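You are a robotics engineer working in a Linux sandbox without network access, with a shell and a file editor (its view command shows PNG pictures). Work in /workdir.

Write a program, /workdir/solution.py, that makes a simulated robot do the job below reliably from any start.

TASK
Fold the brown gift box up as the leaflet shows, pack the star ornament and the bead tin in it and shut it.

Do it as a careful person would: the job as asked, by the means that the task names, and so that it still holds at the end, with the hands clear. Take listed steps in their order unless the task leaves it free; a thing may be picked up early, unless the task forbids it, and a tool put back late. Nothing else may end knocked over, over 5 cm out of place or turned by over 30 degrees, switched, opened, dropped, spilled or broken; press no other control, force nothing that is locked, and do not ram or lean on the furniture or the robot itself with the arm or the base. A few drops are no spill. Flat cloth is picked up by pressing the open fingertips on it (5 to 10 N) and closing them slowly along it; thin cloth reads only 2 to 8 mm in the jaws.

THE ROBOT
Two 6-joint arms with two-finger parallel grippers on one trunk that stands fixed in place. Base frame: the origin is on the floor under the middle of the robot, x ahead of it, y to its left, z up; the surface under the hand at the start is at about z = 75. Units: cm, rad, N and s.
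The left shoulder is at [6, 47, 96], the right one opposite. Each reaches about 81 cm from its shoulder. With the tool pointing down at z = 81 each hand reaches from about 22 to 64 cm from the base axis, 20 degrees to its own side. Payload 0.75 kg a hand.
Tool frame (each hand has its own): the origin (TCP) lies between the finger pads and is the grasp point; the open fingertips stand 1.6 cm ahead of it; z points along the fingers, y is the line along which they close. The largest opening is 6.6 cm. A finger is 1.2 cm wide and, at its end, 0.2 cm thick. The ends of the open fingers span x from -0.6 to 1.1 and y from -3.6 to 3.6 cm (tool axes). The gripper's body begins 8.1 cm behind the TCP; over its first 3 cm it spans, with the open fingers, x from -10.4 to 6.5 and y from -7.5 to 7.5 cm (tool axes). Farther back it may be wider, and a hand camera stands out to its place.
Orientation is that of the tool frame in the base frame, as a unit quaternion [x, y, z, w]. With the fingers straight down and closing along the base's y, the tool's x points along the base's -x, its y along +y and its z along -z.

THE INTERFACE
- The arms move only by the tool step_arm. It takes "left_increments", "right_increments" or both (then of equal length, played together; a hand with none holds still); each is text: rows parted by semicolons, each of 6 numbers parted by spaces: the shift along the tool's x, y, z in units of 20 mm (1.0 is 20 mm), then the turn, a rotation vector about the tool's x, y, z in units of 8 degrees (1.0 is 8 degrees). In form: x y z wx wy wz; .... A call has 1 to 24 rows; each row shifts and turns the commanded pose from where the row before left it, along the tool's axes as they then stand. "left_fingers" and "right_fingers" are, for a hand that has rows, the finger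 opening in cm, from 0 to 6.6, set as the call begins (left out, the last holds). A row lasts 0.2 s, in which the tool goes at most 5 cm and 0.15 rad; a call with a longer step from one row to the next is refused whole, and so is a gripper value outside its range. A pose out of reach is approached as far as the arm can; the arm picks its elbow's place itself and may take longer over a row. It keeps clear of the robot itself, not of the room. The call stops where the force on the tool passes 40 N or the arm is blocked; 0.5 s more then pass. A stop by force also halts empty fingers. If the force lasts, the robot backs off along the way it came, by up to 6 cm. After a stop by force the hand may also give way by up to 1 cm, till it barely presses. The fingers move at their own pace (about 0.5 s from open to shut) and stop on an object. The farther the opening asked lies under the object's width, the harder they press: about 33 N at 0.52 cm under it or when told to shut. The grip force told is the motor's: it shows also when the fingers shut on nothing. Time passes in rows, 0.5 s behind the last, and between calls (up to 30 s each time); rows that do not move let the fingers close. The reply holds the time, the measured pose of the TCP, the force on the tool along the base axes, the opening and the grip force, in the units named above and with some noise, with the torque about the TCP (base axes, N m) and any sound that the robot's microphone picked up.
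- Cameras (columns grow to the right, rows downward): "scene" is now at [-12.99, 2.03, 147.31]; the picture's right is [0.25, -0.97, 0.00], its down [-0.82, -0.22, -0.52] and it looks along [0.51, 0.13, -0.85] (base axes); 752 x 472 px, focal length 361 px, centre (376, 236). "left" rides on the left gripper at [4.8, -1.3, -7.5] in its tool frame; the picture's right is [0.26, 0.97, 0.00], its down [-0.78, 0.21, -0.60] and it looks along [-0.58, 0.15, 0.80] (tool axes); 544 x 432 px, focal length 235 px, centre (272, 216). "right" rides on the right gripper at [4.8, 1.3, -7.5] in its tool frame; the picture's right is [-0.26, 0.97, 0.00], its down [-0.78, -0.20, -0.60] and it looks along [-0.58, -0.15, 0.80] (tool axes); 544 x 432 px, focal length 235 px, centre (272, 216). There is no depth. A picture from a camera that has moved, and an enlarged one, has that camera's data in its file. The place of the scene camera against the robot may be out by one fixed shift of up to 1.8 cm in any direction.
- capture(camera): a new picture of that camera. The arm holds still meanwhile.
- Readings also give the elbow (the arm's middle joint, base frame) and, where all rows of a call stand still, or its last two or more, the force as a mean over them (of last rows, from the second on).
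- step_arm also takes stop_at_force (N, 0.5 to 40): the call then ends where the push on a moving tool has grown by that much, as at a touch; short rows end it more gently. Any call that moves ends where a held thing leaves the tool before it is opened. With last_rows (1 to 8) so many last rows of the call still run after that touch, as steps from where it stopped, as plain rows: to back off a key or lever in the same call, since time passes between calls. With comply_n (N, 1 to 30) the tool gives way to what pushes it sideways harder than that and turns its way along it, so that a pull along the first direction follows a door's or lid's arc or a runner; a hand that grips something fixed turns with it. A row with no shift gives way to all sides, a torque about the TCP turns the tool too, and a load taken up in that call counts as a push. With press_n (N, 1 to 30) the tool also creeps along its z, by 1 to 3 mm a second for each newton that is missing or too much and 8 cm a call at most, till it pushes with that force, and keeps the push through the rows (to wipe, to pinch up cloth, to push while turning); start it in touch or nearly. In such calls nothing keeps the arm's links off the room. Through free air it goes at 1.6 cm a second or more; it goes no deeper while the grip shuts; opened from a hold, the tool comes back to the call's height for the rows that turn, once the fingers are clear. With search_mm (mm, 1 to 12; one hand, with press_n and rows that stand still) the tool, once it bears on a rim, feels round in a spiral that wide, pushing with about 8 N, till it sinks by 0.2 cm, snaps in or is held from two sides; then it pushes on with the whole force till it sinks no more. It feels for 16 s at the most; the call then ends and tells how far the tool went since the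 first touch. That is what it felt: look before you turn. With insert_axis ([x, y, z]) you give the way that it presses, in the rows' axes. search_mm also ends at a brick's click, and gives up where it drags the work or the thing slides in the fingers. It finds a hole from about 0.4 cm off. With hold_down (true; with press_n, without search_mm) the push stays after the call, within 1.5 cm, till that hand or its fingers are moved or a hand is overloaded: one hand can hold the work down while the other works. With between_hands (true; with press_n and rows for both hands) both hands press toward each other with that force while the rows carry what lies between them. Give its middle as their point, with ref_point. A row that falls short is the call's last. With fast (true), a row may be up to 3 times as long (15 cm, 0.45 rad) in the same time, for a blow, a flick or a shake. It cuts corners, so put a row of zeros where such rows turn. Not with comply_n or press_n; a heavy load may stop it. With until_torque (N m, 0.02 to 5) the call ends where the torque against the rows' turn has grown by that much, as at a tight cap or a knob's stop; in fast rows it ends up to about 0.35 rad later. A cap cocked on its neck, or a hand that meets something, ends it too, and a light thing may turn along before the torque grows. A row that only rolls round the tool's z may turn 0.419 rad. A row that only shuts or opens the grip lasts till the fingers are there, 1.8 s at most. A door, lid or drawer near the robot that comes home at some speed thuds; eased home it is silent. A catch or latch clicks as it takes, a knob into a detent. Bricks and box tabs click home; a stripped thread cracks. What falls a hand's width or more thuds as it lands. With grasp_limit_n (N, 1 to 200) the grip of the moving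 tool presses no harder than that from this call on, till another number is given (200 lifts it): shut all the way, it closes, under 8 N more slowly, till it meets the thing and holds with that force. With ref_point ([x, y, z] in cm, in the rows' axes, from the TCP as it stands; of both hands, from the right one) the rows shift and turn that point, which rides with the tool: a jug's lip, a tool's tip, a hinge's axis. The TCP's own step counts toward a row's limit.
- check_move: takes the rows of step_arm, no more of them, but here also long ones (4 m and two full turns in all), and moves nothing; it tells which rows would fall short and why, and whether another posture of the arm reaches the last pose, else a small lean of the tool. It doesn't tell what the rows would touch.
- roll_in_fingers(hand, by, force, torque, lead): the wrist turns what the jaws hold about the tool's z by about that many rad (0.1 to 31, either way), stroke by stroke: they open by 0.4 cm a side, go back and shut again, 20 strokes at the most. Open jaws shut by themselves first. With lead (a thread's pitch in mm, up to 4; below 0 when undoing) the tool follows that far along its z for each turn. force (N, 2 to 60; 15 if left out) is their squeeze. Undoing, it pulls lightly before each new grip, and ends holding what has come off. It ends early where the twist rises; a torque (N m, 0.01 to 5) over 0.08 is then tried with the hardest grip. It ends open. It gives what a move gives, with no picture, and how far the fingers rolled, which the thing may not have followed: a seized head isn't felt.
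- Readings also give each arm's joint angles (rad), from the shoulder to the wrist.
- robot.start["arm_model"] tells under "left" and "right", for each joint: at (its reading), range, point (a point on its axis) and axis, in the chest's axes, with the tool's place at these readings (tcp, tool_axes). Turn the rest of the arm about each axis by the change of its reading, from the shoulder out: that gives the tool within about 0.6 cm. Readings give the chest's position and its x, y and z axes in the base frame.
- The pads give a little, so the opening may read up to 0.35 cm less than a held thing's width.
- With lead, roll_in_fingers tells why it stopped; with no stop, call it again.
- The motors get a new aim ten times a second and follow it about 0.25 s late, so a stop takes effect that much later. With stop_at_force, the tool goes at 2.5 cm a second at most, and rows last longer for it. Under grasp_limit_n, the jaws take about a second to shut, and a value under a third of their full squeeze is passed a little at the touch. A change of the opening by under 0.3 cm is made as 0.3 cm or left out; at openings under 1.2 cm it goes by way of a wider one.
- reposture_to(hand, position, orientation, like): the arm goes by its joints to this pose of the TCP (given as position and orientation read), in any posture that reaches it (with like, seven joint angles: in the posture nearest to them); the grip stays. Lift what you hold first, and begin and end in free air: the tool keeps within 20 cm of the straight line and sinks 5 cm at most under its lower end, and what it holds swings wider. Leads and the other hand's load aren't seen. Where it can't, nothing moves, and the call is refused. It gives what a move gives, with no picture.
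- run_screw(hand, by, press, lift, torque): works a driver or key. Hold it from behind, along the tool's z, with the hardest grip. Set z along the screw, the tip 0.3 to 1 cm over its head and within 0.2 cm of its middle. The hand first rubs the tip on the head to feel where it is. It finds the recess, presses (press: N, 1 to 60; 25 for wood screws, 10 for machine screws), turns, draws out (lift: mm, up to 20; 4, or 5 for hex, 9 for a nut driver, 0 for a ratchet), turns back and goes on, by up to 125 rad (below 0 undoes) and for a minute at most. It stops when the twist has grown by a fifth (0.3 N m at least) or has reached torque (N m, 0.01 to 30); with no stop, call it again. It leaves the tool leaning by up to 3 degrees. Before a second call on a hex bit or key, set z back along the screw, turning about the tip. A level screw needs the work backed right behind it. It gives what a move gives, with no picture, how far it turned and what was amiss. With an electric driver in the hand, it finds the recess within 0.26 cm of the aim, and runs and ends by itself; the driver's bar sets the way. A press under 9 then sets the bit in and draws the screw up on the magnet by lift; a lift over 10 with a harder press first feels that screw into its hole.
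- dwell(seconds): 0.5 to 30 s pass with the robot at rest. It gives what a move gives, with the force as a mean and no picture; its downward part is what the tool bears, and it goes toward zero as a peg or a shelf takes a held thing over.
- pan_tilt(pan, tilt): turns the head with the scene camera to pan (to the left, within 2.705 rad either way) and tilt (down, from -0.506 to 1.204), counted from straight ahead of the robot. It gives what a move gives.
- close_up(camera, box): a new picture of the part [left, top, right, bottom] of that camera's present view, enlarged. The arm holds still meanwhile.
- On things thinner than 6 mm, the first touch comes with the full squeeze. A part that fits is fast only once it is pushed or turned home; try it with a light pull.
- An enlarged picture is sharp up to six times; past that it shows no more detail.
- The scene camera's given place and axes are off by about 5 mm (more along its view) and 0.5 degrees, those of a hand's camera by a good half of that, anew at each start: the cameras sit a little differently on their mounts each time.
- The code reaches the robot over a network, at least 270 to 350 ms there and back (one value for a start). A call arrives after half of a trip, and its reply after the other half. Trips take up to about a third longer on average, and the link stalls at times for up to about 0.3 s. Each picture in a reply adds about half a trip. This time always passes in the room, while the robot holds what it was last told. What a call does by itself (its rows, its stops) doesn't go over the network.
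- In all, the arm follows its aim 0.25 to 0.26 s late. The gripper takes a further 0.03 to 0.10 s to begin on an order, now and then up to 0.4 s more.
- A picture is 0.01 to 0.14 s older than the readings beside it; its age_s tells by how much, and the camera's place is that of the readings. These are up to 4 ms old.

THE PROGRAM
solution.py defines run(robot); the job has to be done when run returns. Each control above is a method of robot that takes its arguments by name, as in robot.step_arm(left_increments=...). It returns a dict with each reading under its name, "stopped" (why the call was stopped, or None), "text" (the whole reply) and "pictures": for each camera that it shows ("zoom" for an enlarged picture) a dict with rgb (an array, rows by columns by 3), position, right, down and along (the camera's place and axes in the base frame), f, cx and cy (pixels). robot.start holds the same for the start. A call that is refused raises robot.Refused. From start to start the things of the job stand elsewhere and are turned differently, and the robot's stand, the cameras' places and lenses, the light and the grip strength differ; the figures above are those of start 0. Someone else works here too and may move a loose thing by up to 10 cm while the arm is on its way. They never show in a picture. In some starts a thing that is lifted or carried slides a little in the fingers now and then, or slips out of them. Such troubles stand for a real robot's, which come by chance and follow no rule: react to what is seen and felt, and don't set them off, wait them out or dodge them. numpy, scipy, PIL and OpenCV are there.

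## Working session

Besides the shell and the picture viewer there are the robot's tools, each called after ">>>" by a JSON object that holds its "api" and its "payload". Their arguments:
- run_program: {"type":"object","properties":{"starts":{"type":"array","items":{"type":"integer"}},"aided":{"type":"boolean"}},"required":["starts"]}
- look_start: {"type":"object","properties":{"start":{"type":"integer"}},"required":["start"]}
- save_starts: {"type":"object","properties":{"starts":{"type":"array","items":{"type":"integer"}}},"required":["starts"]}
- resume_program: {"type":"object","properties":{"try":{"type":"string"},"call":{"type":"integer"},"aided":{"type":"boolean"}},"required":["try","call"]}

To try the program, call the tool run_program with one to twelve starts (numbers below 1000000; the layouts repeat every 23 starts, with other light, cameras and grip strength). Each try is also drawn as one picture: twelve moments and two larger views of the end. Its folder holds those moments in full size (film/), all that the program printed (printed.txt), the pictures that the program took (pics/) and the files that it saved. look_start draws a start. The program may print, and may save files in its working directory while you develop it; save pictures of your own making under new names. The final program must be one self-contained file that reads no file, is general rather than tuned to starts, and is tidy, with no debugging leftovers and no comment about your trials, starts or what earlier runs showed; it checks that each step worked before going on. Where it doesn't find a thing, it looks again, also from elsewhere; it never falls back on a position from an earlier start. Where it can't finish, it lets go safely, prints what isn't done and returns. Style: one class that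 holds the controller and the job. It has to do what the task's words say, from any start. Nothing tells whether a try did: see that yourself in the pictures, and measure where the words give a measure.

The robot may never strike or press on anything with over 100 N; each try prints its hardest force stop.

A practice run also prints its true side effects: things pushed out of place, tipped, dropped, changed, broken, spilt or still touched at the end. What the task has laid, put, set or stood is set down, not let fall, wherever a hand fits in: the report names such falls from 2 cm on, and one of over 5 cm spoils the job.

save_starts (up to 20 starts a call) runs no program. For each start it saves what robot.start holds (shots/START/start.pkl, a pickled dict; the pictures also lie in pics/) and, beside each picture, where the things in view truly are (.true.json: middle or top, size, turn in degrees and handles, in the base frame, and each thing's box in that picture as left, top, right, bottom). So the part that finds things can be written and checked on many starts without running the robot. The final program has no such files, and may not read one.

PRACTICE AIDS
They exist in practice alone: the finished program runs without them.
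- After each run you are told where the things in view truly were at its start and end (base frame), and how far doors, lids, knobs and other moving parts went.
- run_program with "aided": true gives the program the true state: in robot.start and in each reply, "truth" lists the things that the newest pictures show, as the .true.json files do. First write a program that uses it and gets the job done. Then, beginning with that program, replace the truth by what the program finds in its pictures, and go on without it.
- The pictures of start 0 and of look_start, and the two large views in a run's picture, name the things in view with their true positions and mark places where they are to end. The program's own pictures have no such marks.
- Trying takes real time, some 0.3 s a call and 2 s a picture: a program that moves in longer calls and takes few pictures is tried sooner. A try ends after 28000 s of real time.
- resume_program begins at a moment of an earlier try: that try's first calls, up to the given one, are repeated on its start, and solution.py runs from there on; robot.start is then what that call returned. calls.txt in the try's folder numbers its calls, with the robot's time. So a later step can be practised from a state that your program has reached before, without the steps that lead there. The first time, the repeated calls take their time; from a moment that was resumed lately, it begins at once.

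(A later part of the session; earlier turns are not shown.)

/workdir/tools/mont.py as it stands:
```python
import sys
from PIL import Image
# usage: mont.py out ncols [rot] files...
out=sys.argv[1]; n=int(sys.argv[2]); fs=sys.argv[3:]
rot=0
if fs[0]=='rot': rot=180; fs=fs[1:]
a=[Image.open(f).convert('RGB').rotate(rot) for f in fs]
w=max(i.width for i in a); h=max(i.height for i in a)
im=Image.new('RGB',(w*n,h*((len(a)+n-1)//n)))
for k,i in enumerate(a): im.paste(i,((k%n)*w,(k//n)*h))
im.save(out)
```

>>> {"api": "run_program", "payload": {"starts": [248,249,250,251,252,253,254,255,256,257,258,259]}}

```text
start 248: the program ran to its end; ended at 1378 s after 598 calls; force stops 1, the hardest at 40 N; side effects: none; picture: runs/098_start248/film.png
truly, at the start (base frame, cm): brown gift box middle [44.8, -3.0, 75.1], turned 159.0 degrees; star ornament middle [44.9, 24.0, 76.4], turned -77.0 degrees; brown gift box inside top [44.8, -3.2, 75.3], turned 159.0 degrees; bead tin middle [54.2, 24.5, 76.4], turned -87.0 degrees; folded yellow t-shirt middle [40.0, 41.5, 78.1], turned -89.0 degrees; folded red t-shirt middle [41.0, 41.9, 76.0], turned -91.0 degrees; brown gift box right back ear middle [31.5, -9.3, 75.1], turned to 0.0 degrees (shut 90.0, open 0.0); ornament board middle [49.7, 24.3, 75.3], turned -87.0 degrees; brown gift box back wall middle [41.0, -13.0, 75.1], turned to -0.0 degrees (shut 90.0, open 0.0); brown gift box right side middle [35.3, 0.6, 75.1], turned to -0.0 degrees (shut 90.0, open 0.0); brown gift box right lid wing middle [28.6, -19.6, 75.1], turned to 0.0 degrees (shut 90.0, open 0.0); brown gift box lid middle [37.3, -22.6, 75.1], turned to 0.0 degrees (shut 90.0, open 0.0); blue t-shirt middle [65.6, 45.0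, 77.8], its own corners (two of the hem, then the upper outer ends) [[63.8, 38.7, 75.2], [72.5, 41.6, 75.2], [75.2, 44.6, 75.1], [57.4, 40.6, 75.1]], the middle of its top edge [67.7, 55.0, 75.2], 20% lying open; brown gift box left back ear middle [50.5, -16.7, 75.1], turned to 0.0 degrees (shut 90.0, open 0.0); brown gift box right front ear middle [39.2, 10.7, 75.1], turned to -0.0 degrees (shut 90.0, open 0.0); brown gift box left lid wing middle [45.7, -26.2, 75.1], turned to 0.0 degrees (shut 90.0, open 0.0)
truly, at the end (base frame, cm): brown gift box middle [38.0, -4.1, 75.1], turned -151.0 degrees; star ornament middle [44.9, 24.0, 76.4], turned -77.0 degrees; brown gift box inside top [38.0, -4.3, 75.3], turned -151.0 degrees; bead tin middle [54.2, 24.5, 76.4], turned -87.0 degrees; folded yellow t-shirt middle [40.0, 41.5, 78.1], turned -89.0 degrees; paint dabber middle [39.0, -39.5, 78.9], turned 90.0 degrees; brown gift box right lid wing middle [37.5, -22.5, 84.9], turned to 0.8 degrees (shut 90.0, open 0.0); brown gift box lid flap middle [47.5, -21.7, 93.4], turned to -0.4 degrees (shut 90.0, open 0.0); folded red t-shirt middle [41.0, 41.9, 76.0], turned -91.0 degrees; orange beaker middle [49.0, -41.0, 77.3], turned 90.0 degrees; brown gift box lid middle [45.5, -18.1, 84.6], turned to 35.8 degrees (shut 90.0, open 0.0); brown gift box right back ear middle [37.5, -13.4, 77.7], turned to 86.7 degrees (shut 90.0, open 0.0); ornament board middle [49.7, 24.3, 75.3], turned -87.0 degrees; brown gift box back wall middle [42.9, -13.3, 76.4], turned to 29.1 degrees (shut 90.0, open 0.0); brown gift box right side middle [31.2, -7.8, 77.7], turned to 89.2 degrees (shut 90.0, open 0.0); brown gift box left lid wing middle [53.6, -13.8, 84.9], turned to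 0.4 degrees (shut 90.0, open 0.0)
truly, parts that move: brown gift box right back ear turns from 90 (shut) to 0 (open) degrees: 0 at the start, -2.5 to 147.9 on the way, 86.7 at the end; brown gift box back wall turns from 90 (shut) to 0 (open) degrees: -0 at the start, -1.2 to 61.7 on the way, 29.1 at the end; brown gift box right side turns from 90 (shut) to 0 (open) degrees: -0 at the start, -0 to 136.3 on the way, 89.2 at the end; brown gift box right lid wing turns from 90 (shut) to 0 (open) degrees: 0 at the start, 0 to 1.3 on the way, 0.8 at the end; brown gift box lid turns from 90 (shut) to 0 (open) degrees: 0 at the start, -0.8 to 74 on the way, 35.8 at the end; brown gift box left back ear turns from 90 (shut) to 0 (open) degrees: 0 at the start, -4.2 to 147.6 on the way, 86.6 at the end; brown gift box right front ear turns from 90 (shut) to 0 (open) degrees: -0 at the start, -2.4 to 148 on the way, 89.6 at the end; brown gift box left lid wing turns from 90 (shut) to 0 (open) degrees: 0 at the start, 0 to 0.7 on the way, 0.4 at the end
Trying to fold the right side up: stopped in row 1 (right hand): the force on the tool passed its limit at 40 N (the readings are from after the stop); the commanded pose is now the measured one.
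Not done: fold the back up; fold the right wing in; fold the left wing in; fold the flap in; pack the star ornament; pack the bead tin; shut the lid

start 249: the program ran to its end; ended at 1197 s after 513 calls; force stops 0; side effects: none; picture: runs/098_start249/film.png
truly, at the start (base frame, cm): brown gift box middle [45.6, 3.5, 75.1], turned -168.0 degrees; star ornament middle [39.9, 29.6, 76.4], turned -85.0 degrees; brown gift box inside top [45.6, 3.3, 75.3], turned -168.0 degrees; bead tin middle [49.1, 28.9, 76.4], turned -95.0 degrees; ornament board middle [44.6, 29.2, 75.3], turned -95.0 degrees; folded yellow t-shirt middle [40.0, 46.5, 78.1], turned -89.0 degrees; brown gift box inner wall middle [42.0, 19.6, 75.1], turned to 0.0 degrees (shut 90.0, open 0.0); brown gift box right side middle [35.6, 1.3, 75.1], turned to -0.0 degrees (shut 90.0, open 0.0); brown gift box wall top middle [42.7, 16.8, 75.1], turned to -0.0 degrees (shut 90.0, open 0.0); brown gift box right back ear middle [37.9, -9.1, 75.1], turned to 0.0 degrees (shut 90.0, open 0.0); folded red t-shirt middle [41.0, 47.0, 76.0], turned -91.0 degrees; brown gift box front wall middle [43.3, 14.0, 75.1], turned to -0.0 degrees (shut 90.0, open 0.0); brown gift box left front ear middle [53.2, 16.2, 75.1], turned to -0.0 degrees (shut 90.0, open 0.0); brown gift box right front ear middle [33.3, 11.8, 75.1], turned to -0.0 degrees (shut 90.0, open 0.0); brown gift box back wall middle [47.9, -7.0, 75.1], turned to -0.0 degrees (shut 90.0, open 0.0); brown gift box right lid wing middle [41.2, -19.2, 75.1], turned to 0.0 degrees (shut 90.0, open 0.0)
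truly, at the end (base frame, cm): brown gift box middle [38.6, -1.5, 75.1], turned -143.0 degrees; star ornament middle [39.9, 29.6, 76.4], turned -85.0 degrees; brown gift box inside top [38.7, -1.7, 75.3], turned -143.0 degrees; bead tin middle [49.1, 28.9, 76.4], turned -95.0 degrees; folded yellow t-shirt middle [40.0, 46.5, 78.1], turned -89.0 degrees; paint dabber middle [39.0, -34.5, 78.9], turned 90.0 degrees; folded red t-shirt middle [41.0, 47.0, 76.0], turned -91.0 degrees; brown gift box right lid wing middle [41.3, -20.6, 83.6], turned to 0.8 degrees (shut 90.0, open 0.0); ornament board middle [44.6, 29.2, 75.3], turned -95.0 degrees; brown gift box lid flap middle [51.6, -18.9, 91.7], turned to -6.2 degrees (shut 90.0, open 0.0); orange beaker middle [49.0, -36.0, 77.3], turned 90.0 degrees; brown gift box lid middle [48.6, -15.0, 83.3], turned to 44.0 degrees (shut 90.0, open 0.0); brown gift box right back ear middle [39.5, -10.8, 77.7], turned to 86.5 degrees (shut 90.0, open 0.0); brown gift box wall top middle [33.9, 4.8, 80.3], turned to 86.7 degrees (shut 90.0, open 0.0)
truly, parts that move: brown gift box inner wall turns from 90 (shut) to 0 (open) degrees: 0 at the start, 0 to 137 on the way, 92.5 at the end; brown gift box right side turns from 90 (shut) to 0 (open) degrees: -0 at the start, -0 to 132.4 on the way, 89.2 at the end; brown gift box wall top turns from 90 (shut) to 0 (open) degrees: -0 at the start, -0.1 to 90.4 on the way, 86.7 at the end; brown gift box right back ear turns from 90 (shut) to 0 (open) degrees: 0 at the start, -0.8 to 148.7 on the way, 86.5 at the end; brown gift box front wall turns from 90 (shut) to 0 (open) degrees: -0 at the start, -3.8 to 90.7 on the way, 89.4 at the end; brown gift box left front ear turns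 from 90 (shut) to 0 (open) degrees: -0 at the start, -0 to 147.5 on the way, 89.6 at the end; brown gift box right front ear turns from 90 (shut) to 0 (open) degrees: -0 at the start, -0.7 to 148.1 on the way, 89.6 at the end; brown gift box back wall turns from 90 (shut) to 0 (open) degrees: -0 at the start, -1.6 to 16.9 on the way, 16.9 at the end
Trying to fold the front up and roll it in: a move fell short.
Not done: fold the back up; fold the right wing in; fold the left wing in; fold the flap in; pack the star ornament; pack the bead tin; shut the lid

start 250: the program ran to its end; ended at 1439 s after 670 calls; force stops 0; side effects: none; picture: runs/098_start250/film.png
truly, at the start (base frame, cm): brown gift box middle [45.8, -7.6, 75.1], turned -180.0 degrees; star ornament middle [43.2, 19.6, 76.4], turned -85.0 degrees; brown gift box inside top [45.8, -7.8, 75.3], turned -180.0 degrees; bead tin middle [52.4, 18.8, 76.4], turned -95.0 degrees; folded yellow t-shirt middle [40.0, 36.5, 78.1], turned -89.0 degrees; ornament board middle [48.0, 19.2, 75.3], turned -95.0 degrees; folded red t-shirt middle [41.0, 36.9, 76.0], turned -91.0 degrees; brown gift box inner wall middle [45.7, 8.9, 75.1], turned to 0.0 degrees (shut 90.0, open 0.0); brown gift box right front ear middle [35.5, 3.1, 75.1], turned to -0.0 degrees (shut 90.0, open 0.0); brown gift box wall top middle [45.7, 6.0, 75.1], turned to -0.0 degrees (shut 90.0, open 0.0); brown gift box right side middle [35.6, -7.7, 75.1], turned to -0.0 degrees (shut 90.0, open 0.0); brown gift box front wall middle [45.7, 3.1, 75.1], turned to -0.0 degrees (shut 90.0, open 0.0); brown gift box right back ear middle [35.6, -18.3, 75.1], turned to 0.0 degrees (shut 90.0, open 0.0);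 brown gift box back wall middle [45.8, -18.3, 75.1], turned to -0.0 degrees (shut 90.0, open 0.0); brown gift box left front ear middle [55.9, 3.2, 75.1], turned to -0.0 degrees (shut 90.0, open 0.0); brown gift box right lid wing middle [36.7, -28.9, 75.1], turned to 0.0 degrees (shut 90.0, open 0.0)
truly, at the end (base frame, cm): brown gift box middle [40.5, -1.2, 75.1], turned -172.0 degrees; brown gift box inside top [40.6, -1.4, 75.3], turned -172.0 degrees; paint dabber middle [39.0, -44.5, 78.9], turned 90.0 degrees; folded yellow t-shirt middle [40.0, 36.5, 78.1], turned -89.0 degrees; folded red t-shirt middle [41.0, 36.9, 76.0], turned -91.0 degrees; orange beaker middle [49.0, -46.0, 77.3], turned 90.0 degrees; ornament board middle [47.8, 19.0, 75.3], turned -95.0 degrees; brown gift box right back ear middle [36.9, -9.7, 77.7], turned to 89.5 degrees (shut 90.0, open 0.0)
truly, parts that move: brown gift box inner wall turns from 90 (shut) to 0 (open) degrees: 0 at the start, 0 to 139.1 on the way, 88.1 at the end; brown gift box right front ear turns from 90 (shut) to 0 (open) degrees: -0 at the start, -0.6 to 146.4 on the way, 89.6 at the end; brown gift box wall top turns from 90 (shut) to 0 (open) degrees: -0 at the start, -0.1 to 93.9 on the way, 91.1 at the end; brown gift box right side turns from 90 (shut) to 0 (open) degrees: -0 at the start, -0 to 134 on the way, 89.9 at the end; brown gift box front wall turns from 90 (shut) to 0 (open) degrees: -0 at the start, -0.8 to 90.7 on the way, 89.4 at the end; brown gift box right back ear turns from 90 (shut) to 0 (open) degrees: 0 at the start, -0.2 to 147.7 on the way, 89.5 at the end; brown gift box back wall turns from 90 (shut) to 0 (open) degrees: -0 at the start, -1.5 to 90.5 on the way,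 87.6 at the end; brown gift box left front ear turns from 90 (shut) to 0 (open) degrees: -0 at the start, -1.6 to 146.5 on the way, 89.6 at the end
The box is folded, packed and shut.

start 251: the program ran to its end; ended at 1437 s after 677 calls; force stops 0; side effects: none; picture: runs/098_start251/film.png
truly, at the start (base frame, cm): brown gift box middle [44.9, -3.4, 75.1], turned -162.0 degrees; star ornament middle [42.8, 23.0, 76.4], turned -79.0 degrees; brown gift box inside top [45.0, -3.6, 75.3], turned -162.0 degrees; bead tin middle [52.1, 23.2, 76.4], turned -89.0 degrees; brown gift box right side middle [35.2, -6.6, 75.1], turned to -0.0 degrees (shut 90.0, open 0.0); brown gift box right front ear middle [31.9, 3.7, 75.1], turned to -0.0 degrees (shut 90.0, open 0.0); brown gift box right back ear middle [38.5, -16.7, 75.1], turned to 0.0 degrees (shut 90.0, open 0.0); brown gift box front wall middle [41.6, 6.8, 75.1], turned to -0.0 degrees (shut 90.0, open 0.0); brown gift box wall top middle [40.7, 9.5, 75.1], turned to -0.0 degrees (shut 90.0, open 0.0); brown gift box inner wall middle [39.9, 12.2, 75.1], turned to 0.0 degrees (shut 90.0, open 0.0); brown gift box back wall middle [48.2, -13.6, 75.1], turned to -0.0 degrees (shut 90.0, open 0.0); brown gift box left side middle [54.6, -0.3, 75.1], turned to -0.0 degrees (shut 90.0, open 0.0); brown gift box right lid wing middle [42.7, -26.5, 75.1], turned to 0.0 degrees (shut 90.0, open 0.0); brown gift box left front ear middle [51.3, 9.9, 75.1], turned to -0.0 degrees (shut 90.0, open 0.0); folded yellow t-shirt middle [40.0, 41.5, 78.1], turned -89.0 degrees; folded red t-shirt middle [41.0, 41.9, 76.0], turned -91.0 degrees
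truly, at the end (base frame, cm): brown gift box middle [36.9, 4.3, 75.1], turned -164.0 degrees; brown gift box inside top [36.9, 4.2, 75.3], turned -164.0 degrees; paint dabber middle [39.0, -39.5, 78.9], turned 90.0 degrees; folded yellow t-shirt middle [40.0, 41.5, 78.1], turned -89.0 degrees; folded red t-shirt middle [41.0, 41.9, 76.0], turned -91.0 degrees; orange beaker middle [49.0, -41.0, 77.3], turned 90.0 degrees; brown gift box wall top middle [34.7, 11.9, 80.3], turned to 90.2 degrees (shut 90.0, open 0.0); brown gift box front wall middle [34.6, 12.2, 77.7], turned to 89.4 degrees (shut 90.0, open 0.0); ornament board middle [47.6, 23.1, 75.3], turned -89.0 degrees; brown gift box right front ear middle [30.2, 10.6, 77.7], turned to 89.6 degrees (shut 90.0, open 0.0); brown gift box inner wall middle [34.8, 11.5, 77.7], turned to 89.0 degrees (shut 90.0, open 0.0); brown gift box lid flap middle [35.0, 11.1, 78.1], turned to 86.9 degrees (shut 90.0, open 0.0)
truly, parts that move: brown gift box right side turns from 90 (shut) to 0 (open) degrees: -0 at the start, -0 to 137.3 on the way, 90.4 at the end; brown gift box right front ear turns from 90 (shut) to 0 (open) degrees: -0 at the start, -3.7 to 147.1 on the way, 89.6 at the end; brown gift box right back ear turns from 90 (shut) to 0 (open) degrees: 0 at the start, -3.9 to 146.5 on the way, 89.5 at the end; brown gift box front wall turns from 90 (shut) to 0 (open) degrees: -0 at the start, -0.9 to 90.7 on the way, 89.4 at the end; brown gift box wall top turns from 90 (shut) to 0 (open) degrees: -0 at the start, -0.1 to 92.6 on the way, 90.2 at the end; brown gift box inner wall turns from 90 (shut) to 0 (open) degrees: 0 at the start, 0 to 138.9 on the way, 89 at the end; brown gift box back wall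 turns from 90 (shut) to 0 (open) degrees: -0 at the start, -2.3 to 90.5 on the way, 87.5 at the end; brown gift box left side turns from 90 (shut) to 0 (open) degrees: -0 at the start, -0 to 134.1 on the way, 89.3 at the end
Trying to fold the left side up: the box has come away with the finger.
The box is folded, packed and shut.

start 252: the program ran to its end; ended at 1379 s after 611 calls; force stops 0; side effects: none; picture: runs/098_start252/film.png
truly, at the start (base frame, cm): brown gift box middle [43.1, -4.7, 75.1], turned -145.0 degrees; star ornament middle [42.8, 23.8, 76.4], turned -95.0 degrees; brown gift box inside top [43.2, -4.8, 75.3], turned -145.0 degrees; bead tin middle [51.8, 21.5, 76.4], turned -105.0 degrees; ornament board middle [47.4, 22.7, 75.3], turned -105.0 degrees; folded yellow t-shirt middle [40.0, 41.5, 78.1], turned -89.0 degrees; folded red t-shirt middle [41.0, 41.9, 76.0], turned -91.0 degrees; brown gift box right front ear middle [28.5, -1.8, 75.1], turned to -0.0 degrees (shut 90.0, open 0.0); brown gift box left front ear middle [45.2, 10.0, 75.1], turned to -0.0 degrees (shut 90.0, open 0.0); brown gift box inner wall middle [33.6, 8.7, 75.1], turned to 0.0 degrees (shut 90.0, open 0.0); brown gift box right side middle [34.7, -10.6, 75.1], turned to -0.0 degrees (shut 90.0, open 0.0); brown gift box wall top middle [35.2, 6.4, 75.1], turned to -0.0 degrees (shut 90.0, open 0.0); brown gift box front wall middle [36.9, 4.0, 75.1], turned to -0.0 degrees (shut 90.0, open 0.0); brown gift box right back ear middle [40.9, -19.3, 75.1], turned to 0.0 degrees (shut 90.0, open 0.0); brown gift box back wall middle [49.3, -13.5, 75.1], turned to -0.0 degrees (shut 90.0, open 0.0); brown gift box left side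 middle [51.4, 1.2, 75.1], turned to -0.0 degrees (shut 90.0, open 0.0)
truly, at the end (base frame, cm): brown gift box middle [36.7, 3.5, 75.1], turned -164.0 degrees; brown gift box inside top [36.8, 3.4, 75.3], turned -164.0 degrees; paint dabber middle [39.0, -39.5, 78.9], turned 90.0 degrees; folded yellow t-shirt middle [40.0, 41.5, 78.1], turned -89.0 degrees; folded red t-shirt middle [41.0, 41.9, 76.0], turned -91.0 degrees; orange beaker middle [49.0, -41.0, 77.3], turned 90.0 degrees; brown gift box wall top middle [34.5, 11.1, 80.2], turned to 91.6 degrees (shut 90.0, open 0.0); ornament board middle [47.2, 22.6, 75.3], turned -105.0 degrees; brown gift box front wall middle [34.5, 11.4, 77.7], turned to 89.4 degrees (shut 90.0, open 0.0); brown gift box inner wall middle [34.7, 10.7, 77.7], turned to 87.6 degrees (shut 90.0, open 0.0); brown gift box right front ear middle [30.0, 9.8, 77.7], turned to 89.6 degrees (shut 90.0, open 0.0); brown gift box lid flap middle [34.8, 10.3, 78.0], turned to 86.7 degrees (shut 90.0, open 0.0)
truly, parts that move: brown gift box right front ear turns from 90 (shut) to 0 (open) degrees: -0 at the start, -2.5 to 147.6 on the way, 89.6 at the end; brown gift box left front ear turns from 90 (shut) to 0 (open) degrees: -0 at the start, -3.1 to 147.8 on the way, 89.6 at the end; brown gift box inner wall turns from 90 (shut) to 0 (open) degrees: 0 at the start, 0 to 137.9 on the way, 87.6 at the end; brown gift box right side turns from 90 (shut) to 0 (open) degrees: -0 at the start, -0 to 136.4 on the way, 90.4 at the end; brown gift box wall top turns from 90 (shut) to 0 (open) degrees: -0 at the start, -0.1 to 93.8 on the way, 91.6 at the end; brown gift box front wall turns from 90 (shut) to 0 (open) degrees: -0 at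 the start, -1.5 to 90.7 on the way, 89.4 at the end; brown gift box right back ear turns from 90 (shut) to 0 (open) degrees: 0 at the start, -2.6 to 146.8 on the way, 89.5 at the end; brown gift box back wall turns from 90 (shut) to 0 (open) degrees: -0 at the start, -2.5 to 90.5 on the way, 87.5 at the end
The box is folded, packed and shut.

start 253: the program ran to its end; ended at 1515 s after 682 calls; force stops 0; side effects: none; picture: runs/098_start253/film.png
truly, at the start (base frame, cm): brown gift box middle [42.7, -3.7, 75.1], turned 168.0 degrees; star ornament middle [35.1, 19.8, 76.4], turned -58.0 degrees; brown gift box inside top [42.7, -3.9, 75.3], turned 168.0 degrees; bead tin middle [43.7, 23.2, 76.4], turned -68.0 degrees; brown gift box right back ear middle [30.6, -12.1, 75.1], turned to 0.0 degrees (shut 90.0, open 0.0); brown gift box right side middle [32.7, -1.6, 75.1], turned to -0.0 degrees (shut 90.0, open 0.0); ornament board middle [39.5, 21.5, 75.3], turned -68.0 degrees; brown gift box back wall middle [40.5, -14.2, 75.1], turned to -0.0 degrees (shut 90.0, open 0.0); folded yellow t-shirt middle [40.0, 41.5, 78.1], turned -89.0 degrees; brown gift box right lid wing middle [29.4, -22.6, 75.1], turned to 0.0 degrees (shut 90.0, open 0.0); brown gift box right front ear middle [35.0, 8.9, 75.1], turned to -0.0 degrees (shut 90.0, open 0.0); brown gift box inner wall middle [46.1, 12.4, 75.1], turned to 0.0 degrees (shut 90.0, open 0.0); folded red t-shirt middle [41.0, 41.9, 76.0], turned -91.0 degrees; brown gift box lid middle [38.4, -24.2, 75.1], turned to 0.0 degrees (shut 90.0, open 0.0); brown gift box wall top middle [45.5, 9.6, 75.1], turned to -0.0 degrees (shut 90.0, open 0.0); brown gift box front wall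 middle [44.9, 6.8, 75.1], turned to -0.0 degrees (shut 90.0, open 0.0)
truly, at the end (base frame, cm): brown gift box middle [37.3, 2.5, 75.1], turned -164.0 degrees; brown gift box inside top [37.4, 2.3, 75.3], turned -164.0 degrees; folded yellow t-shirt middle [40.0, 41.5, 78.1], turned -89.0 degrees; paint dabber middle [39.0, -39.5, 78.9], turned 90.0 degrees; folded red t-shirt middle [41.0, 41.9, 76.0], turned -91.0 degrees; orange beaker middle [49.0, -41.0, 77.3], turned 90.0 degrees; ornament board middle [39.5, 21.5, 75.3], turned -68.0 degrees; brown gift box wall top middle [35.1, 10.0, 80.2], turned to 92.2 degrees (shut 90.0, open 0.0); brown gift box front wall middle [35.0, 10.4, 77.7], turned to 89.5 degrees (shut 90.0, open 0.0); brown gift box inner wall middle [35.2, 9.7, 77.7], turned to 87.1 degrees (shut 90.0, open 0.0); brown gift box right front ear middle [30.6, 8.7, 77.7], turned to 89.6 degrees (shut 90.0, open 0.0); brown gift box lid flap middle [35.3, 9.2, 77.5], turned to 85.0 degrees (shut 90.0, open 0.0)
truly, parts that move: brown gift box right back ear turns from 90 (shut) to 0 (open) degrees: 0 at the start, -4.2 to 146.5 on the way, 89.5 at the end; brown gift box right side turns from 90 (shut) to 0 (open) degrees: -0 at the start, -0 to 137.6 on the way, 90.4 at the end; brown gift box back wall turns from 90 (shut) to 0 (open) degrees: -0 at the start, -1.2 to 90.5 on the way, 87.7 at the end; brown gift box right lid wing turns from 90 (shut) to 0 (open) degrees: 0 at the start, 0 to 150.6 on the way, 88.1 at the end; brown gift box right front ear turns from 90 (shut) to 0 (open) degrees: -0 at the start, -4 to 147.9 on the way, 89.6 at the end; brown gift box inner wall turns from 90 (shut) to 0 (open) degrees: 0 at the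 start, 0 to 134.7 on the way, 87.1 at the end; brown gift box lid turns from 90 (shut) to 0 (open) degrees: 0 at the start, -0.7 to 94.7 on the way, 94.7 at the end; brown gift box wall top turns from 90 (shut) to 0 (open) degrees: -0 at the start, -0.1 to 94.8 on the way, 92.2 at the end
The box is folded, packed and shut.

start 254: the program ran to its end; ended at 1552 s after 730 calls; force stops 0; side effects: none; picture: runs/098_start254/film.png
truly, at the start (base frame, cm): brown gift box middle [50.9, -16.4, 75.1], turned -176.0 degrees; star ornament middle [41.8, 10.1, 76.4], turned -79.0 degrees; brown gift box inside top [50.9, -16.6, 75.3], turned -176.0 degrees; bead tin middle [51.1, 10.4, 76.4], turned -89.0 degrees; brown gift box right side middle [40.7, -17.1, 75.1], turned to -0.0 degrees (shut 90.0, open 0.0); brown gift box right front ear middle [40.0, -6.4, 75.1], turned to -0.0 degrees (shut 90.0, open 0.0); folded yellow t-shirt middle [45.0, 26.5, 78.1], turned -89.0 degrees; brown gift box right back ear middle [41.4, -27.8, 75.1], turned to 0.0 degrees (shut 90.0, open 0.0); brown gift box front wall middle [50.2, -5.7, 75.1], turned to -0.0 degrees (shut 90.0, open 0.0); folded red t-shirt middle [46.0, 27.0, 76.0], turned -91.0 degrees; ornament board middle [46.6, 10.2, 75.3], turned -89.0 degrees; brown gift box wall top middle [50.0, -2.8, 75.1], turned to -0.0 degrees (shut 90.0, open 0.0); brown gift box back wall middle [51.6, -27.1, 75.1], turned to -0.0 degrees (shut 90.0, open 0.0); brown gift box inner wall middle [49.8, 0.0, 75.1], turned to 0.0 degrees (shut 90.0, open 0.0); brown gift box left side middle [61.1, -15.7, 75.1], turned to -0.0 degrees (shut 90.0, open 0.0); brown gift box right lid wing middle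 [43.2, -38.3, 75.1], turned to 0.0 degrees (shut 90.0, open 0.0)
truly, at the end (base frame, cm): brown gift box middle [40.7, -5.8, 75.1], turned -179.0 degrees; brown gift box inside top [40.7, -6.0, 75.3], turned -179.0 degrees; paint dabber middle [44.0, -54.5, 78.9], turned 90.0 degrees; folded yellow t-shirt middle [45.0, 26.5, 78.1], turned -89.0 degrees; folded red t-shirt middle [46.0, 27.0, 76.0], turned -91.0 degrees; brown gift box right back ear middle [36.1, -13.7, 77.7], turned to 89.5 degrees (shut 90.0, open 0.0); orange beaker middle [54.0, -56.0, 77.3], turned 90.0 degrees; brown gift box back wall middle [40.8, -14.1, 77.7], turned to 87.5 degrees (shut 90.0, open 0.0)
truly, parts that move: brown gift box right side turns from 90 (shut) to 0 (open) degrees: -0 at the start, -0 to 137.7 on the way, 90.6 at the end; brown gift box right front ear turns from 90 (shut) to 0 (open) degrees: -0 at the start, -4.2 to 142.3 on the way, 89.6 at the end; brown gift box right back ear turns from 90 (shut) to 0 (open) degrees: 0 at the start, -4.3 to 147.3 on the way, 89.5 at the end; brown gift box front wall turns from 90 (shut) to 0 (open) degrees: -0 at the start, -1.8 to 90.6 on the way, 89.4 at the end; brown gift box wall top turns from 90 (shut) to 0 (open) degrees: -0 at the start, -0.1 to 93.9 on the way, 90.6 at the end; brown gift box back wall turns from 90 (shut) to 0 (open) degrees: -0 at the start, -1.5 to 90.5 on the way, 87.5 at the end; brown gift box inner wall turns from 90 (shut) to 0 (open) degrees: 0 at the start, -0.9 to 122.5 on the way, 88.6 at the end; brown gift box left side turns from 90 (shut) to 0 (open) degrees: -0 at the start, -0 to 132.5 on the way, 89.3 at the end
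The box is folded, packed and shut.

start 255: the program ran to its end; ended at 1578 s after 707 calls; force stops 0; side effects: none; picture: runs/098_start255/film.png
truly, at the start (base frame, cm): brown gift box middle [44.9, -12.9, 75.1], turned -170.0 degrees; star ornament middle [35.8, 12.6, 76.4], turned -78.0 degrees; brown gift box inside top [45.0, -13.1, 75.3], turned -170.0 degrees; bead tin middle [45.1, 12.9, 76.4], turned -88.0 degrees; ornament board middle [40.6, 12.8, 75.3], turned -88.0 degrees; brown gift box inner wall middle [42.2, 3.4, 75.1], turned to 0.0 degrees (shut 90.0, open 0.0); brown gift box wall top middle [42.7, 0.5, 75.1], turned to -0.0 degrees (shut 90.0, open 0.0); brown gift box right front ear middle [33.1, -4.0, 75.1], turned to -0.0 degrees (shut 90.0, open 0.0); brown gift box front wall middle [43.1, -2.3, 75.1], turned to -0.0 degrees (shut 90.0, open 0.0); brown gift box right side middle [34.8, -14.6, 75.1], turned to -0.0 degrees (shut 90.0, open 0.0); brown gift box right back ear middle [36.6, -25.1, 75.1], turned to 0.0 degrees (shut 90.0, open 0.0); folded yellow t-shirt middle [40.0, 31.5, 78.1], turned -89.0 degrees; brown gift box left front ear middle [53.2, -0.6, 75.1], turned to -0.0 degrees (shut 90.0, open 0.0); brown gift box back wall middle [46.7, -23.5, 75.1], turned to -0.0 degrees (shut 90.0, open 0.0); folded red t-shirt middle [41.0, 32.0, 76.0], turned -91.0 degrees; brown gift box right lid wing middle [39.4, -35.4, 75.1], turned to 0.0 degrees (shut 90.0, open 0.0)
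truly, at the end (base frame, cm): brown gift box middle [37.7, -5.4, 75.1], turned -169.0 degrees; brown gift box inside top [37.8, -5.5, 75.3], turned -169.0 degrees; paint dabber middle [39.0, -49.5, 78.9], turned 90.0 degrees; folded yellow t-shirt middle [40.0, 31.5, 78.1], turned -89.0 degrees; folded red t-shirt middle [41.0, 32.0, 76.0], turned -91.0 degrees; orange beaker middle [49.0, -51.0, 77.3], turned 90.0 degrees; brown gift box right back ear middle [34.5, -14.0, 77.7], turned to 89.4 degrees (shut 90.0, open 0.0); brown gift box back wall middle [39.3, -13.5, 77.7], turned to 87.6 degrees (shut 90.0, open 0.0); ornament board middle [40.6, 12.8, 75.3], turned -88.0 degrees; brown gift box right lid wing middle [30.7, -7.2, 78.1], turned to 88.3 degrees (shut 90.0, open 0.0); brown gift box right side middle [30.2, -6.9, 77.7], turned to 89.5 degrees (shut 90.0, open 0.0)
truly, parts that move: brown gift box inner wall turns from 90 (shut) to 0 (open) degrees: 0 at the start, 0 to 137.4 on the way, 88.5 at the end; brown gift box wall top turns from 90 (shut) to 0 (open) degrees: -0 at the start, -0.1 to 94 on the way, 90.7 at the end; brown gift box right front ear turns from 90 (shut) to 0 (open) degrees: -0 at the start, -0.8 to 145.3 on the way, 89.6 at the end; brown gift box front wall turns from 90 (shut) to 0 (open) degrees: -0 at the start, -1.5 to 90.7 on the way, 89.4 at the end; brown gift box right side turns from 90 (shut) to 0 (open) degrees: -0 at the start, -0 to 134.9 on the way, 89.5 at the end; brown gift box right back ear turns from 90 (shut) to 0 (open) degrees: 0 at the start, -0.8 to 148 on the way, 89.4 at the end; brown gift box left front ear turns from 90 (shut) to 0 (open) degrees: -0 at the start, -2 to 145.9 on the way,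 89.6 at the end; brown gift box back wall turns from 90 (shut) to 0 (open) degrees: -0 at the start, -2.9 to 90.5 on the way, 87.6 at the end
The box is folded, packed and shut.

start 256: the program ran to its end; ended at 1547 s after 713 calls; force stops 0; side effects: none; picture: runs/098_start256/film.png
truly, at the start (base frame, cm): brown gift box middle [41.8, -22.1, 75.1], turned -147.0 degrees; star ornament middle [38.1, 6.5, 76.4], turned -69.0 degrees; brown gift box inside top [41.8, -22.2, 75.3], turned -147.0 degrees; bead tin middle [47.2, 8.3, 76.4], turned -79.0 degrees; ornament board middle [42.8, 7.4, 75.3], turned -79.0 degrees; brown gift box inner wall middle [32.7, -8.3, 75.1], turned to 0.0 degrees (shut 90.0, open 0.0); brown gift box wall top middle [34.3, -10.7, 75.1], turned to -0.0 degrees (shut 90.0, open 0.0); brown gift box left front ear middle [44.4, -7.5, 75.1], turned to -0.0 degrees (shut 90.0, open 0.0); brown gift box front wall middle [35.9, -13.1, 75.1], turned to -0.0 degrees (shut 90.0, open 0.0); brown gift box right side middle [33.2, -27.7, 75.1], turned to -0.0 degrees (shut 90.0, open 0.0); brown gift box right front ear middle [27.3, -18.7, 75.1], turned to -0.0 degrees (shut 90.0, open 0.0); brown gift box right back ear middle [39.1, -36.6, 75.1], turned to 0.0 degrees (shut 90.0, open 0.0); brown gift box back wall middle [47.6, -31.1, 75.1], turned to -0.0 degrees (shut 90.0, open 0.0); folded yellow t-shirt middle [40.0, 26.5, 78.1], turned -89.0 degrees; brown gift box left side middle [50.3, -16.5, 75.1], turned to -0.0 degrees (shut 90.0, open 0.0); folded red t-shirt middle [41.0, 27.0, 76.0], turned -91.0 degrees
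truly, at the end (base frame, cm): brown gift box middle [34.9, -8.8, 75.1], turned -180.0 degrees; brown gift box inside top [34.9, -8.9, 75.3], turned -180.0 degrees; paint dabber middle [39.0, -54.5, 78.9], turned 90.0 degrees; folded yellow t-shirt middle [40.0, 26.5, 78.1], turned -89.0 degrees; folded red t-shirt middle [41.0, 27.0, 76.0], turned -91.0 degrees; brown gift box back wall middle [35.0, -17.0, 77.7], turned to 87.5 degrees (shut 90.0, open 0.0); orange beaker middle [49.0, -56.0, 77.3], turned 90.0 degrees; brown gift box lid middle [34.9, -9.5, 80.2], turned to 92.6 degrees (shut 90.0, open 0.0); brown gift box right lid wing middle [27.7, -9.2, 78.3], turned to 90.4 degrees (shut 90.0, open 0.0); brown gift box right side middle [27.3, -8.8, 77.7], turned to 90.6 degrees (shut 90.0, open 0.0)
truly, parts that move: brown gift box inner wall turns from 90 (shut) to 0 (open) degrees: 0 at the start, 0 to 137.4 on the way, 89 at the end; brown gift box wall top turns from 90 (shut) to 0 (open) degrees: -0 at the start, -0.1 to 91.9 on the way, 90.2 at the end; brown gift box left front ear turns from 90 (shut) to 0 (open) degrees: -0 at the start, -2 to 145.1 on the way, 89.6 at the end; brown gift box front wall turns from 90 (shut) to 0 (open) degrees: -0 at the start, -1.5 to 90.7 on the way, 89.4 at the end; brown gift box right side turns from 90 (shut) to 0 (open) degrees: -0 at the start, -0 to 136.9 on the way, 90.6 at the end; brown gift box right front ear turns from 90 (shut) to 0 (open) degrees: -0 at the start, -3 to 144.6 on the way, 89.6 at the end; brown gift box right back ear turns from 90 (shut) to 0 (open) degrees: 0 at the start, -3.2 to 148.7 on the way, 89.5 at the end; brown gift box back wall turns from 90 (shut) to 0 (open) degrees: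 -0 at the start, -1.5 to 90.5 on the way, 87.5 at the end
The box is folded, packed and shut.

start 257: the program ran to its end; ended at 1425 s after 646 calls; force stops 0; side effects: none; picture: runs/098_start257/film.png
truly, at the start (base frame, cm): brown gift box middle [43.4, -6.1, 75.1], turned 166.0 degrees; star ornament middle [37.6, 19.4, 76.4], turned -81.0 degrees; brown gift box inside top [43.4, -6.3, 75.3], turned 166.0 degrees; bead tin middle [46.8, 19.3, 76.4], turned -91.0 degrees; brown gift box right front ear middle [36.1, 6.8, 75.1], turned to -0.0 degrees (shut 90.0, open 0.0); ornament board middle [42.3, 19.3, 75.3], turned -91.0 degrees; brown gift box right side middle [33.5, -3.7, 75.1], turned to -0.0 degrees (shut 90.0, open 0.0); brown gift box right back ear middle [30.9, -14.0, 75.1], turned to 0.0 degrees (shut 90.0, open 0.0); brown gift box inner wall middle [47.4, 9.8, 75.1], turned to 0.0 degrees (shut 90.0, open 0.0); brown gift box wall top middle [46.7, 7.1, 75.1], turned to -0.0 degrees (shut 90.0, open 0.0); folded yellow t-shirt middle [40.0, 36.5, 78.1], turned -89.0 degrees; brown gift box front wall middle [46.0, 4.3, 75.1], turned to -0.0 degrees (shut 90.0, open 0.0); brown gift box back wall middle [40.8, -16.5, 75.1], turned to -0.0 degrees (shut 90.0, open 0.0); folded red t-shirt middle [41.0, 36.9, 76.0], turned -91.0 degrees; brown gift box right lid wing middle [29.4, -24.5, 75.1], turned to 0.0 degrees (shut 90.0, open 0.0); brown gift box lid middle [38.4, -26.4, 75.1], turned to 0.0 degrees (shut 90.0, open 0.0)
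truly, at the end (base frame, cm): brown gift box middle [35.6, -1.4, 75.1], turned -172.0 degrees; brown gift box inside top [35.6, -1.6, 75.3], turned -172.0 degrees; paint dabber middle [39.0, -44.5, 78.9], turned 90.0 degrees; folded yellow t-shirt middle [40.0, 36.5, 78.1], turned -89.0 degrees; folded red t-shirt middle [41.0, 36.9, 76.0], turned -91.0 degrees; orange beaker middle [49.0, -46.0, 77.3], turned 90.0 degrees; ornament board middle [42.3, 19.3, 75.3], turned -91.0 degrees; brown gift box back wall middle [36.7, -9.6, 77.7], turned to 87.5 degrees (shut 90.0, open 0.0); brown gift box wall top middle [34.5, 6.4, 80.2], turned to 90.6 degrees (shut 90.0, open 0.0)
truly, parts that move: brown gift box right front ear turns from 90 (shut) to 0 (open) degrees: -0 at the start, -4 to 145.3 on the way, 89.6 at the end; brown gift box right side turns from 90 (shut) to 0 (open) degrees: -0 at the start, -0 to 137.5 on the way, 90.7 at the end; brown gift box right back ear turns from 90 (shut) to 0 (open) degrees: 0 at the start, -4.1 to 147.4 on the way, 89.5 at the end; brown gift box inner wall turns from 90 (shut) to 0 (open) degrees: 0 at the start, -1.1 to 131.5 on the way, 88.6 at the end; brown gift box wall top turns from 90 (shut) to 0 (open) degrees: -0 at the start, -0.1 to 93.9 on the way, 90.6 at the end; brown gift box front wall turns from 90 (shut) to 0 (open) degrees: -0 at the start, -0.9 to 90.6 on the way, 89.4 at the end; brown gift box back wall turns from 90 (shut) to 0 (open) degrees: -0 at the start, -1.7 to 90.5 on the way, 87.5 at the end; brown gift box right lid wing turns from 90 (shut) to 0 (open) degrees: 0 at the start, 0 to 152 on the way, 88.6 at the end
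The box is folded, packed and shut.

start 258: the program ran to its end; ended at 1164 s after 502 calls; force stops 0; side effects: none; picture: runs/098_start258/film.png
truly, at the start (base frame, cm): brown gift box middle [45.4, -0.1, 75.1], turned 172.0 degrees; star ornament middle [35.3, 29.1, 76.4], turned -75.0 degrees; brown gift box inside top [45.4, -0.2, 75.3], turned 172.0 degrees; bead tin middle [44.5, 30.0, 76.4], turned -85.0 degrees; folded yellow t-shirt middle [40.0, 46.5, 78.1], turned -89.0 degrees; brown gift box right back ear middle [33.7, -9.1, 75.1], turned to 0.0 degrees (shut 90.0, open 0.0); brown gift box right side middle [35.3, 1.4, 75.1], turned to -0.0 degrees (shut 90.0, open 0.0); ornament board middle [40.0, 29.6, 75.3], turned -85.0 degrees; folded red t-shirt middle [41.0, 47.0, 76.0], turned -91.0 degrees; brown gift box right lid wing middle [33.2, -19.7, 75.1], turned to 0.0 degrees (shut 90.0, open 0.0); brown gift box back wall middle [43.8, -10.7, 75.1], turned to -0.0 degrees (shut 90.0, open 0.0); brown gift box right front ear middle [36.9, 12.1, 75.1], turned to -0.0 degrees (shut 90.0, open 0.0); brown gift box lid middle [42.3, -20.8, 75.1], turned to 0.0 degrees (shut 90.0, open 0.0); brown gift box front wall middle [47.0, 10.6, 75.1], turned to -0.0 degrees (shut 90.0, open 0.0); brown gift box inner wall middle [47.8, 16.2, 75.1], turned to 0.0 degrees (shut 90.0, open 0.0); brown gift box wall top middle [47.4, 13.4, 75.1], turned to -0.0 degrees (shut 90.0, open 0.0)
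truly, at the end (base frame, cm): brown gift box middle [37.9, -2.0, 75.1], turned -143.0 degrees; star ornament middle [35.3, 29.1, 76.4], turned -75.0 degrees; brown gift box inside top [38.0, -2.1, 75.3], turned -143.0 degrees; bead tin middle [44.5, 30.0, 76.4], turned -85.0 degrees; folded yellow t-shirt middle [40.0, 46.5, 78.1], turned -89.0 degrees; paint dabber middle [39.0, -34.5, 78.9], turned 90.0 degrees; folded red t-shirt middle [41.0, 47.0, 76.0], turned -91.0 degrees; brown gift box right lid wing middle [41.0, -21.3, 83.4], turned to 0.4 degrees (shut 90.0, open 0.0); ornament board middle [40.0, 29.6, 75.3], turned -85.0 degrees; brown gift box lid flap middle [51.4, -20.0, 91.3], turned to -4.7 degrees (shut 90.0, open 0.0); orange beaker middle [49.0, -36.0, 77.3], turned 90.0 degrees; brown gift box lid middle [48.2, -15.7, 83.1], turned to 40.8 degrees (shut 90.0, open 0.0); brown gift box right back ear middle [38.9, -11.3, 77.7], turned to 85.8 degrees (shut 90.0, open 0.0); brown gift box right side middle [31.8, -6.6, 77.7], turned to 89.4 degrees (shut 90.0, open 0.0)
truly, parts that move: brown gift box right back ear turns from 90 (shut) to 0 (open) degrees: 0 at the start, -5.1 to 147.5 on the way, 85.8 at the end; brown gift box right side turns from 90 (shut) to 0 (open) degrees: -0 at the start, -0 to 138.2 on the way, 89.4 at the end; brown gift box right lid wing turns from 90 (shut) to 0 (open) degrees: 0 at the start, 0 to 0.6 on the way, 0.4 at the end; brown gift box back wall turns from 90 (shut) to 0 (open) degrees: -0 at the start, -1.5 to 17.1 on the way, 17 at the end; brown gift box right front ear turns from 90 (shut) to 0 (open) degrees: -0 at the start, -5 to 148 on the way, 89.6 at the end; brown gift box lid turns from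 90 (shut) to 0 (open) degrees: 0 at the start, -1.7 to 95 on the way, 40.8 at the end; brown gift box front wall turns from 90 (shut) to 0 (open) degrees: -0 at the start, -1.5 to 90.7 on the way, 89.4 at the end; brown gift box inner wall turns from 90 (shut) to 0 (open) degrees: 0 at the start, 0 to 135.7 on the way, 91.5 at the end
Trying to fold the front up and roll it in: a move fell short.
Not done: fold the back up; fold the right wing in; fold the left wing in; fold the flap in; pack the star ornament; pack the bead tin; shut the lid

start 259: the program ran to its end; ended at 1525 s after 682 calls; force stops 0; side effects: none; picture: runs/098_start259/film.png
truly, at the start (base frame, cm): brown gift box middle [48.7, -2.9, 75.1], turned -167.0 degrees; star ornament middle [44.7, 24.5, 76.4], turned -78.0 degrees; brown gift box inside top [48.7, -3.1, 75.3], turned -167.0 degrees; bead tin middle [54.0, 24.9, 76.4], turned -88.0 degrees; ornament board middle [49.5, 24.7, 75.3], turned -88.0 degrees; brown gift box inner wall middle [44.9, 13.1, 75.1], turned to 0.0 degrees (shut 90.0, open 0.0); folded yellow t-shirt middle [45.0, 41.5, 78.1], turned -89.0 degrees; brown gift box wall top middle [45.6, 10.4, 75.1], turned to -0.0 degrees (shut 90.0, open 0.0); folded red t-shirt middle [46.0, 41.9, 76.0], turned -91.0 degrees; brown gift box front wall middle [46.2, 7.5, 75.1], turned to -0.0 degrees (shut 90.0, open 0.0); brown gift box right front ear middle [36.3, 5.2, 75.1], turned to -0.0 degrees (shut 90.0, open 0.0); brown gift box right side middle [38.7, -5.2, 75.1], turned to -0.0 degrees (shut 90.0, open 0.0); brown gift box left front ear middle [56.2, 9.9, 75.1], turned to -0.0 degrees (shut 90.0, open 0.0); brown gift box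 right back ear middle [41.2, -15.6, 75.1], turned to 0.0 degrees (shut 90.0, open 0.0); brown gift box right lid wing middle [44.6, -25.7, 75.1], turned to 0.0 degrees (shut 90.0, open 0.0); brown gift box back wall middle [51.1, -13.4, 75.1], turned to -0.0 degrees (shut 90.0, open 0.0)
truly, at the end (base frame, cm): brown gift box middle [40.3, 6.6, 75.1], turned -178.0 degrees; brown gift box inside top [40.3, 6.4, 75.3], turned -178.0 degrees; paint dabber middle [44.0, -39.5, 78.9], turned 90.0 degrees; folded yellow t-shirt middle [45.0, 41.5, 78.1], turned -89.0 degrees; folded red t-shirt middle [46.0, 41.9, 76.0], turned -91.0 degrees; orange beaker middle [54.0, -41.0, 77.3], turned 90.0 degrees; brown gift box wall top middle [40.1, 14.4, 80.2], turned to 90.8 degrees (shut 90.0, open 0.0); brown gift box front wall middle [40.1, 14.8, 77.7], turned to 89.4 degrees (shut 90.0, open 0.0); ornament board middle [49.5, 24.8, 75.3], turned -88.0 degrees; brown gift box inner wall middle [40.1, 14.1, 77.7], turned to 88.4 degrees (shut 90.0, open 0.0); brown gift box lid flap middle [40.1, 13.6, 77.5], turned to 85.1 degrees (shut 90.0, open 0.0)
truly, parts that move: brown gift box inner wall turns from 90 (shut) to 0 (open) degrees: 0 at the start, 0 to 135.8 on the way, 88.4 at the end; brown gift box wall top turns from 90 (shut) to 0 (open) degrees: -0 at the start, -0.1 to 93.3 on the way, 90.8 at the end; brown gift box front wall turns from 90 (shut) to 0 (open) degrees: -0 at the start, -2.9 to 90.6 on the way, 89.4 at the end; brown gift box right front ear turns from 90 (shut) to 0 (open) degrees: -0 at the start, -6.4 to 147.9 on the way, 89.6 at the end; brown gift box right side turns from 90 (shut) to 0 (open) degrees: -0 at the start, -0 to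 139.1 on the way, 90.8 at the end; brown gift box left front ear turns from 90 (shut) to 0 (open) degrees: -0 at the start, -0.6 to 147.4 on the way, 89.6 at the end; brown gift box right back ear turns from 90 (shut) to 0 (open) degrees: 0 at the start, -6.6 to 147.4 on the way, 89.5 at the end; brown gift box right lid wing turns from 90 (shut) to 0 (open) degrees: 0 at the start, 0 to 152.5 on the way, 88.7 at the end
The box is folded, packed and shut.
```

```bash
cd /workdir; for s in 248 249 258; do ls runs/098_start$s/pics/*zoom.png | tail -14 | tr '\n' ' ' | sed 's/runs[^ ]*pics.//g'; echo; done; python tools/mont.py m.png 3 $(for s in 248 249 258; do ls runs/098_start$s/pics/*zoom.png | tail -1; done)
```

```text
447_zoom.png 495_zoom.png 498_zoom.png 510_zoom.png 533_zoom.png 536_zoom.png 564_zoom.png 568_zoom.png 580_zoom.png 583_zoom.png 610_zoom.png 613_zoom.png 626_zoom.png 650_zoom.png 
366_zoom.png 411_zoom.png 414_zoom.png 425_zoom.png 450_zoom.png 453_zoom.png 478_zoom.png 482_zoom.png 507_zoom.png 511_zoom.png 522_zoom.png 525_zoom.png 537_zoom.png 562_zoom.png 
354_zoom.png 399_zoom.png 402_zoom.png 414_zoom.png 441_zoom.png 445_zoom.png 470_zoom.png 473_zoom.png 498_zoom.png 502_zoom.png 511_zoom.png 514_zoom.png 523_zoom.png 551_zoom.png 
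```

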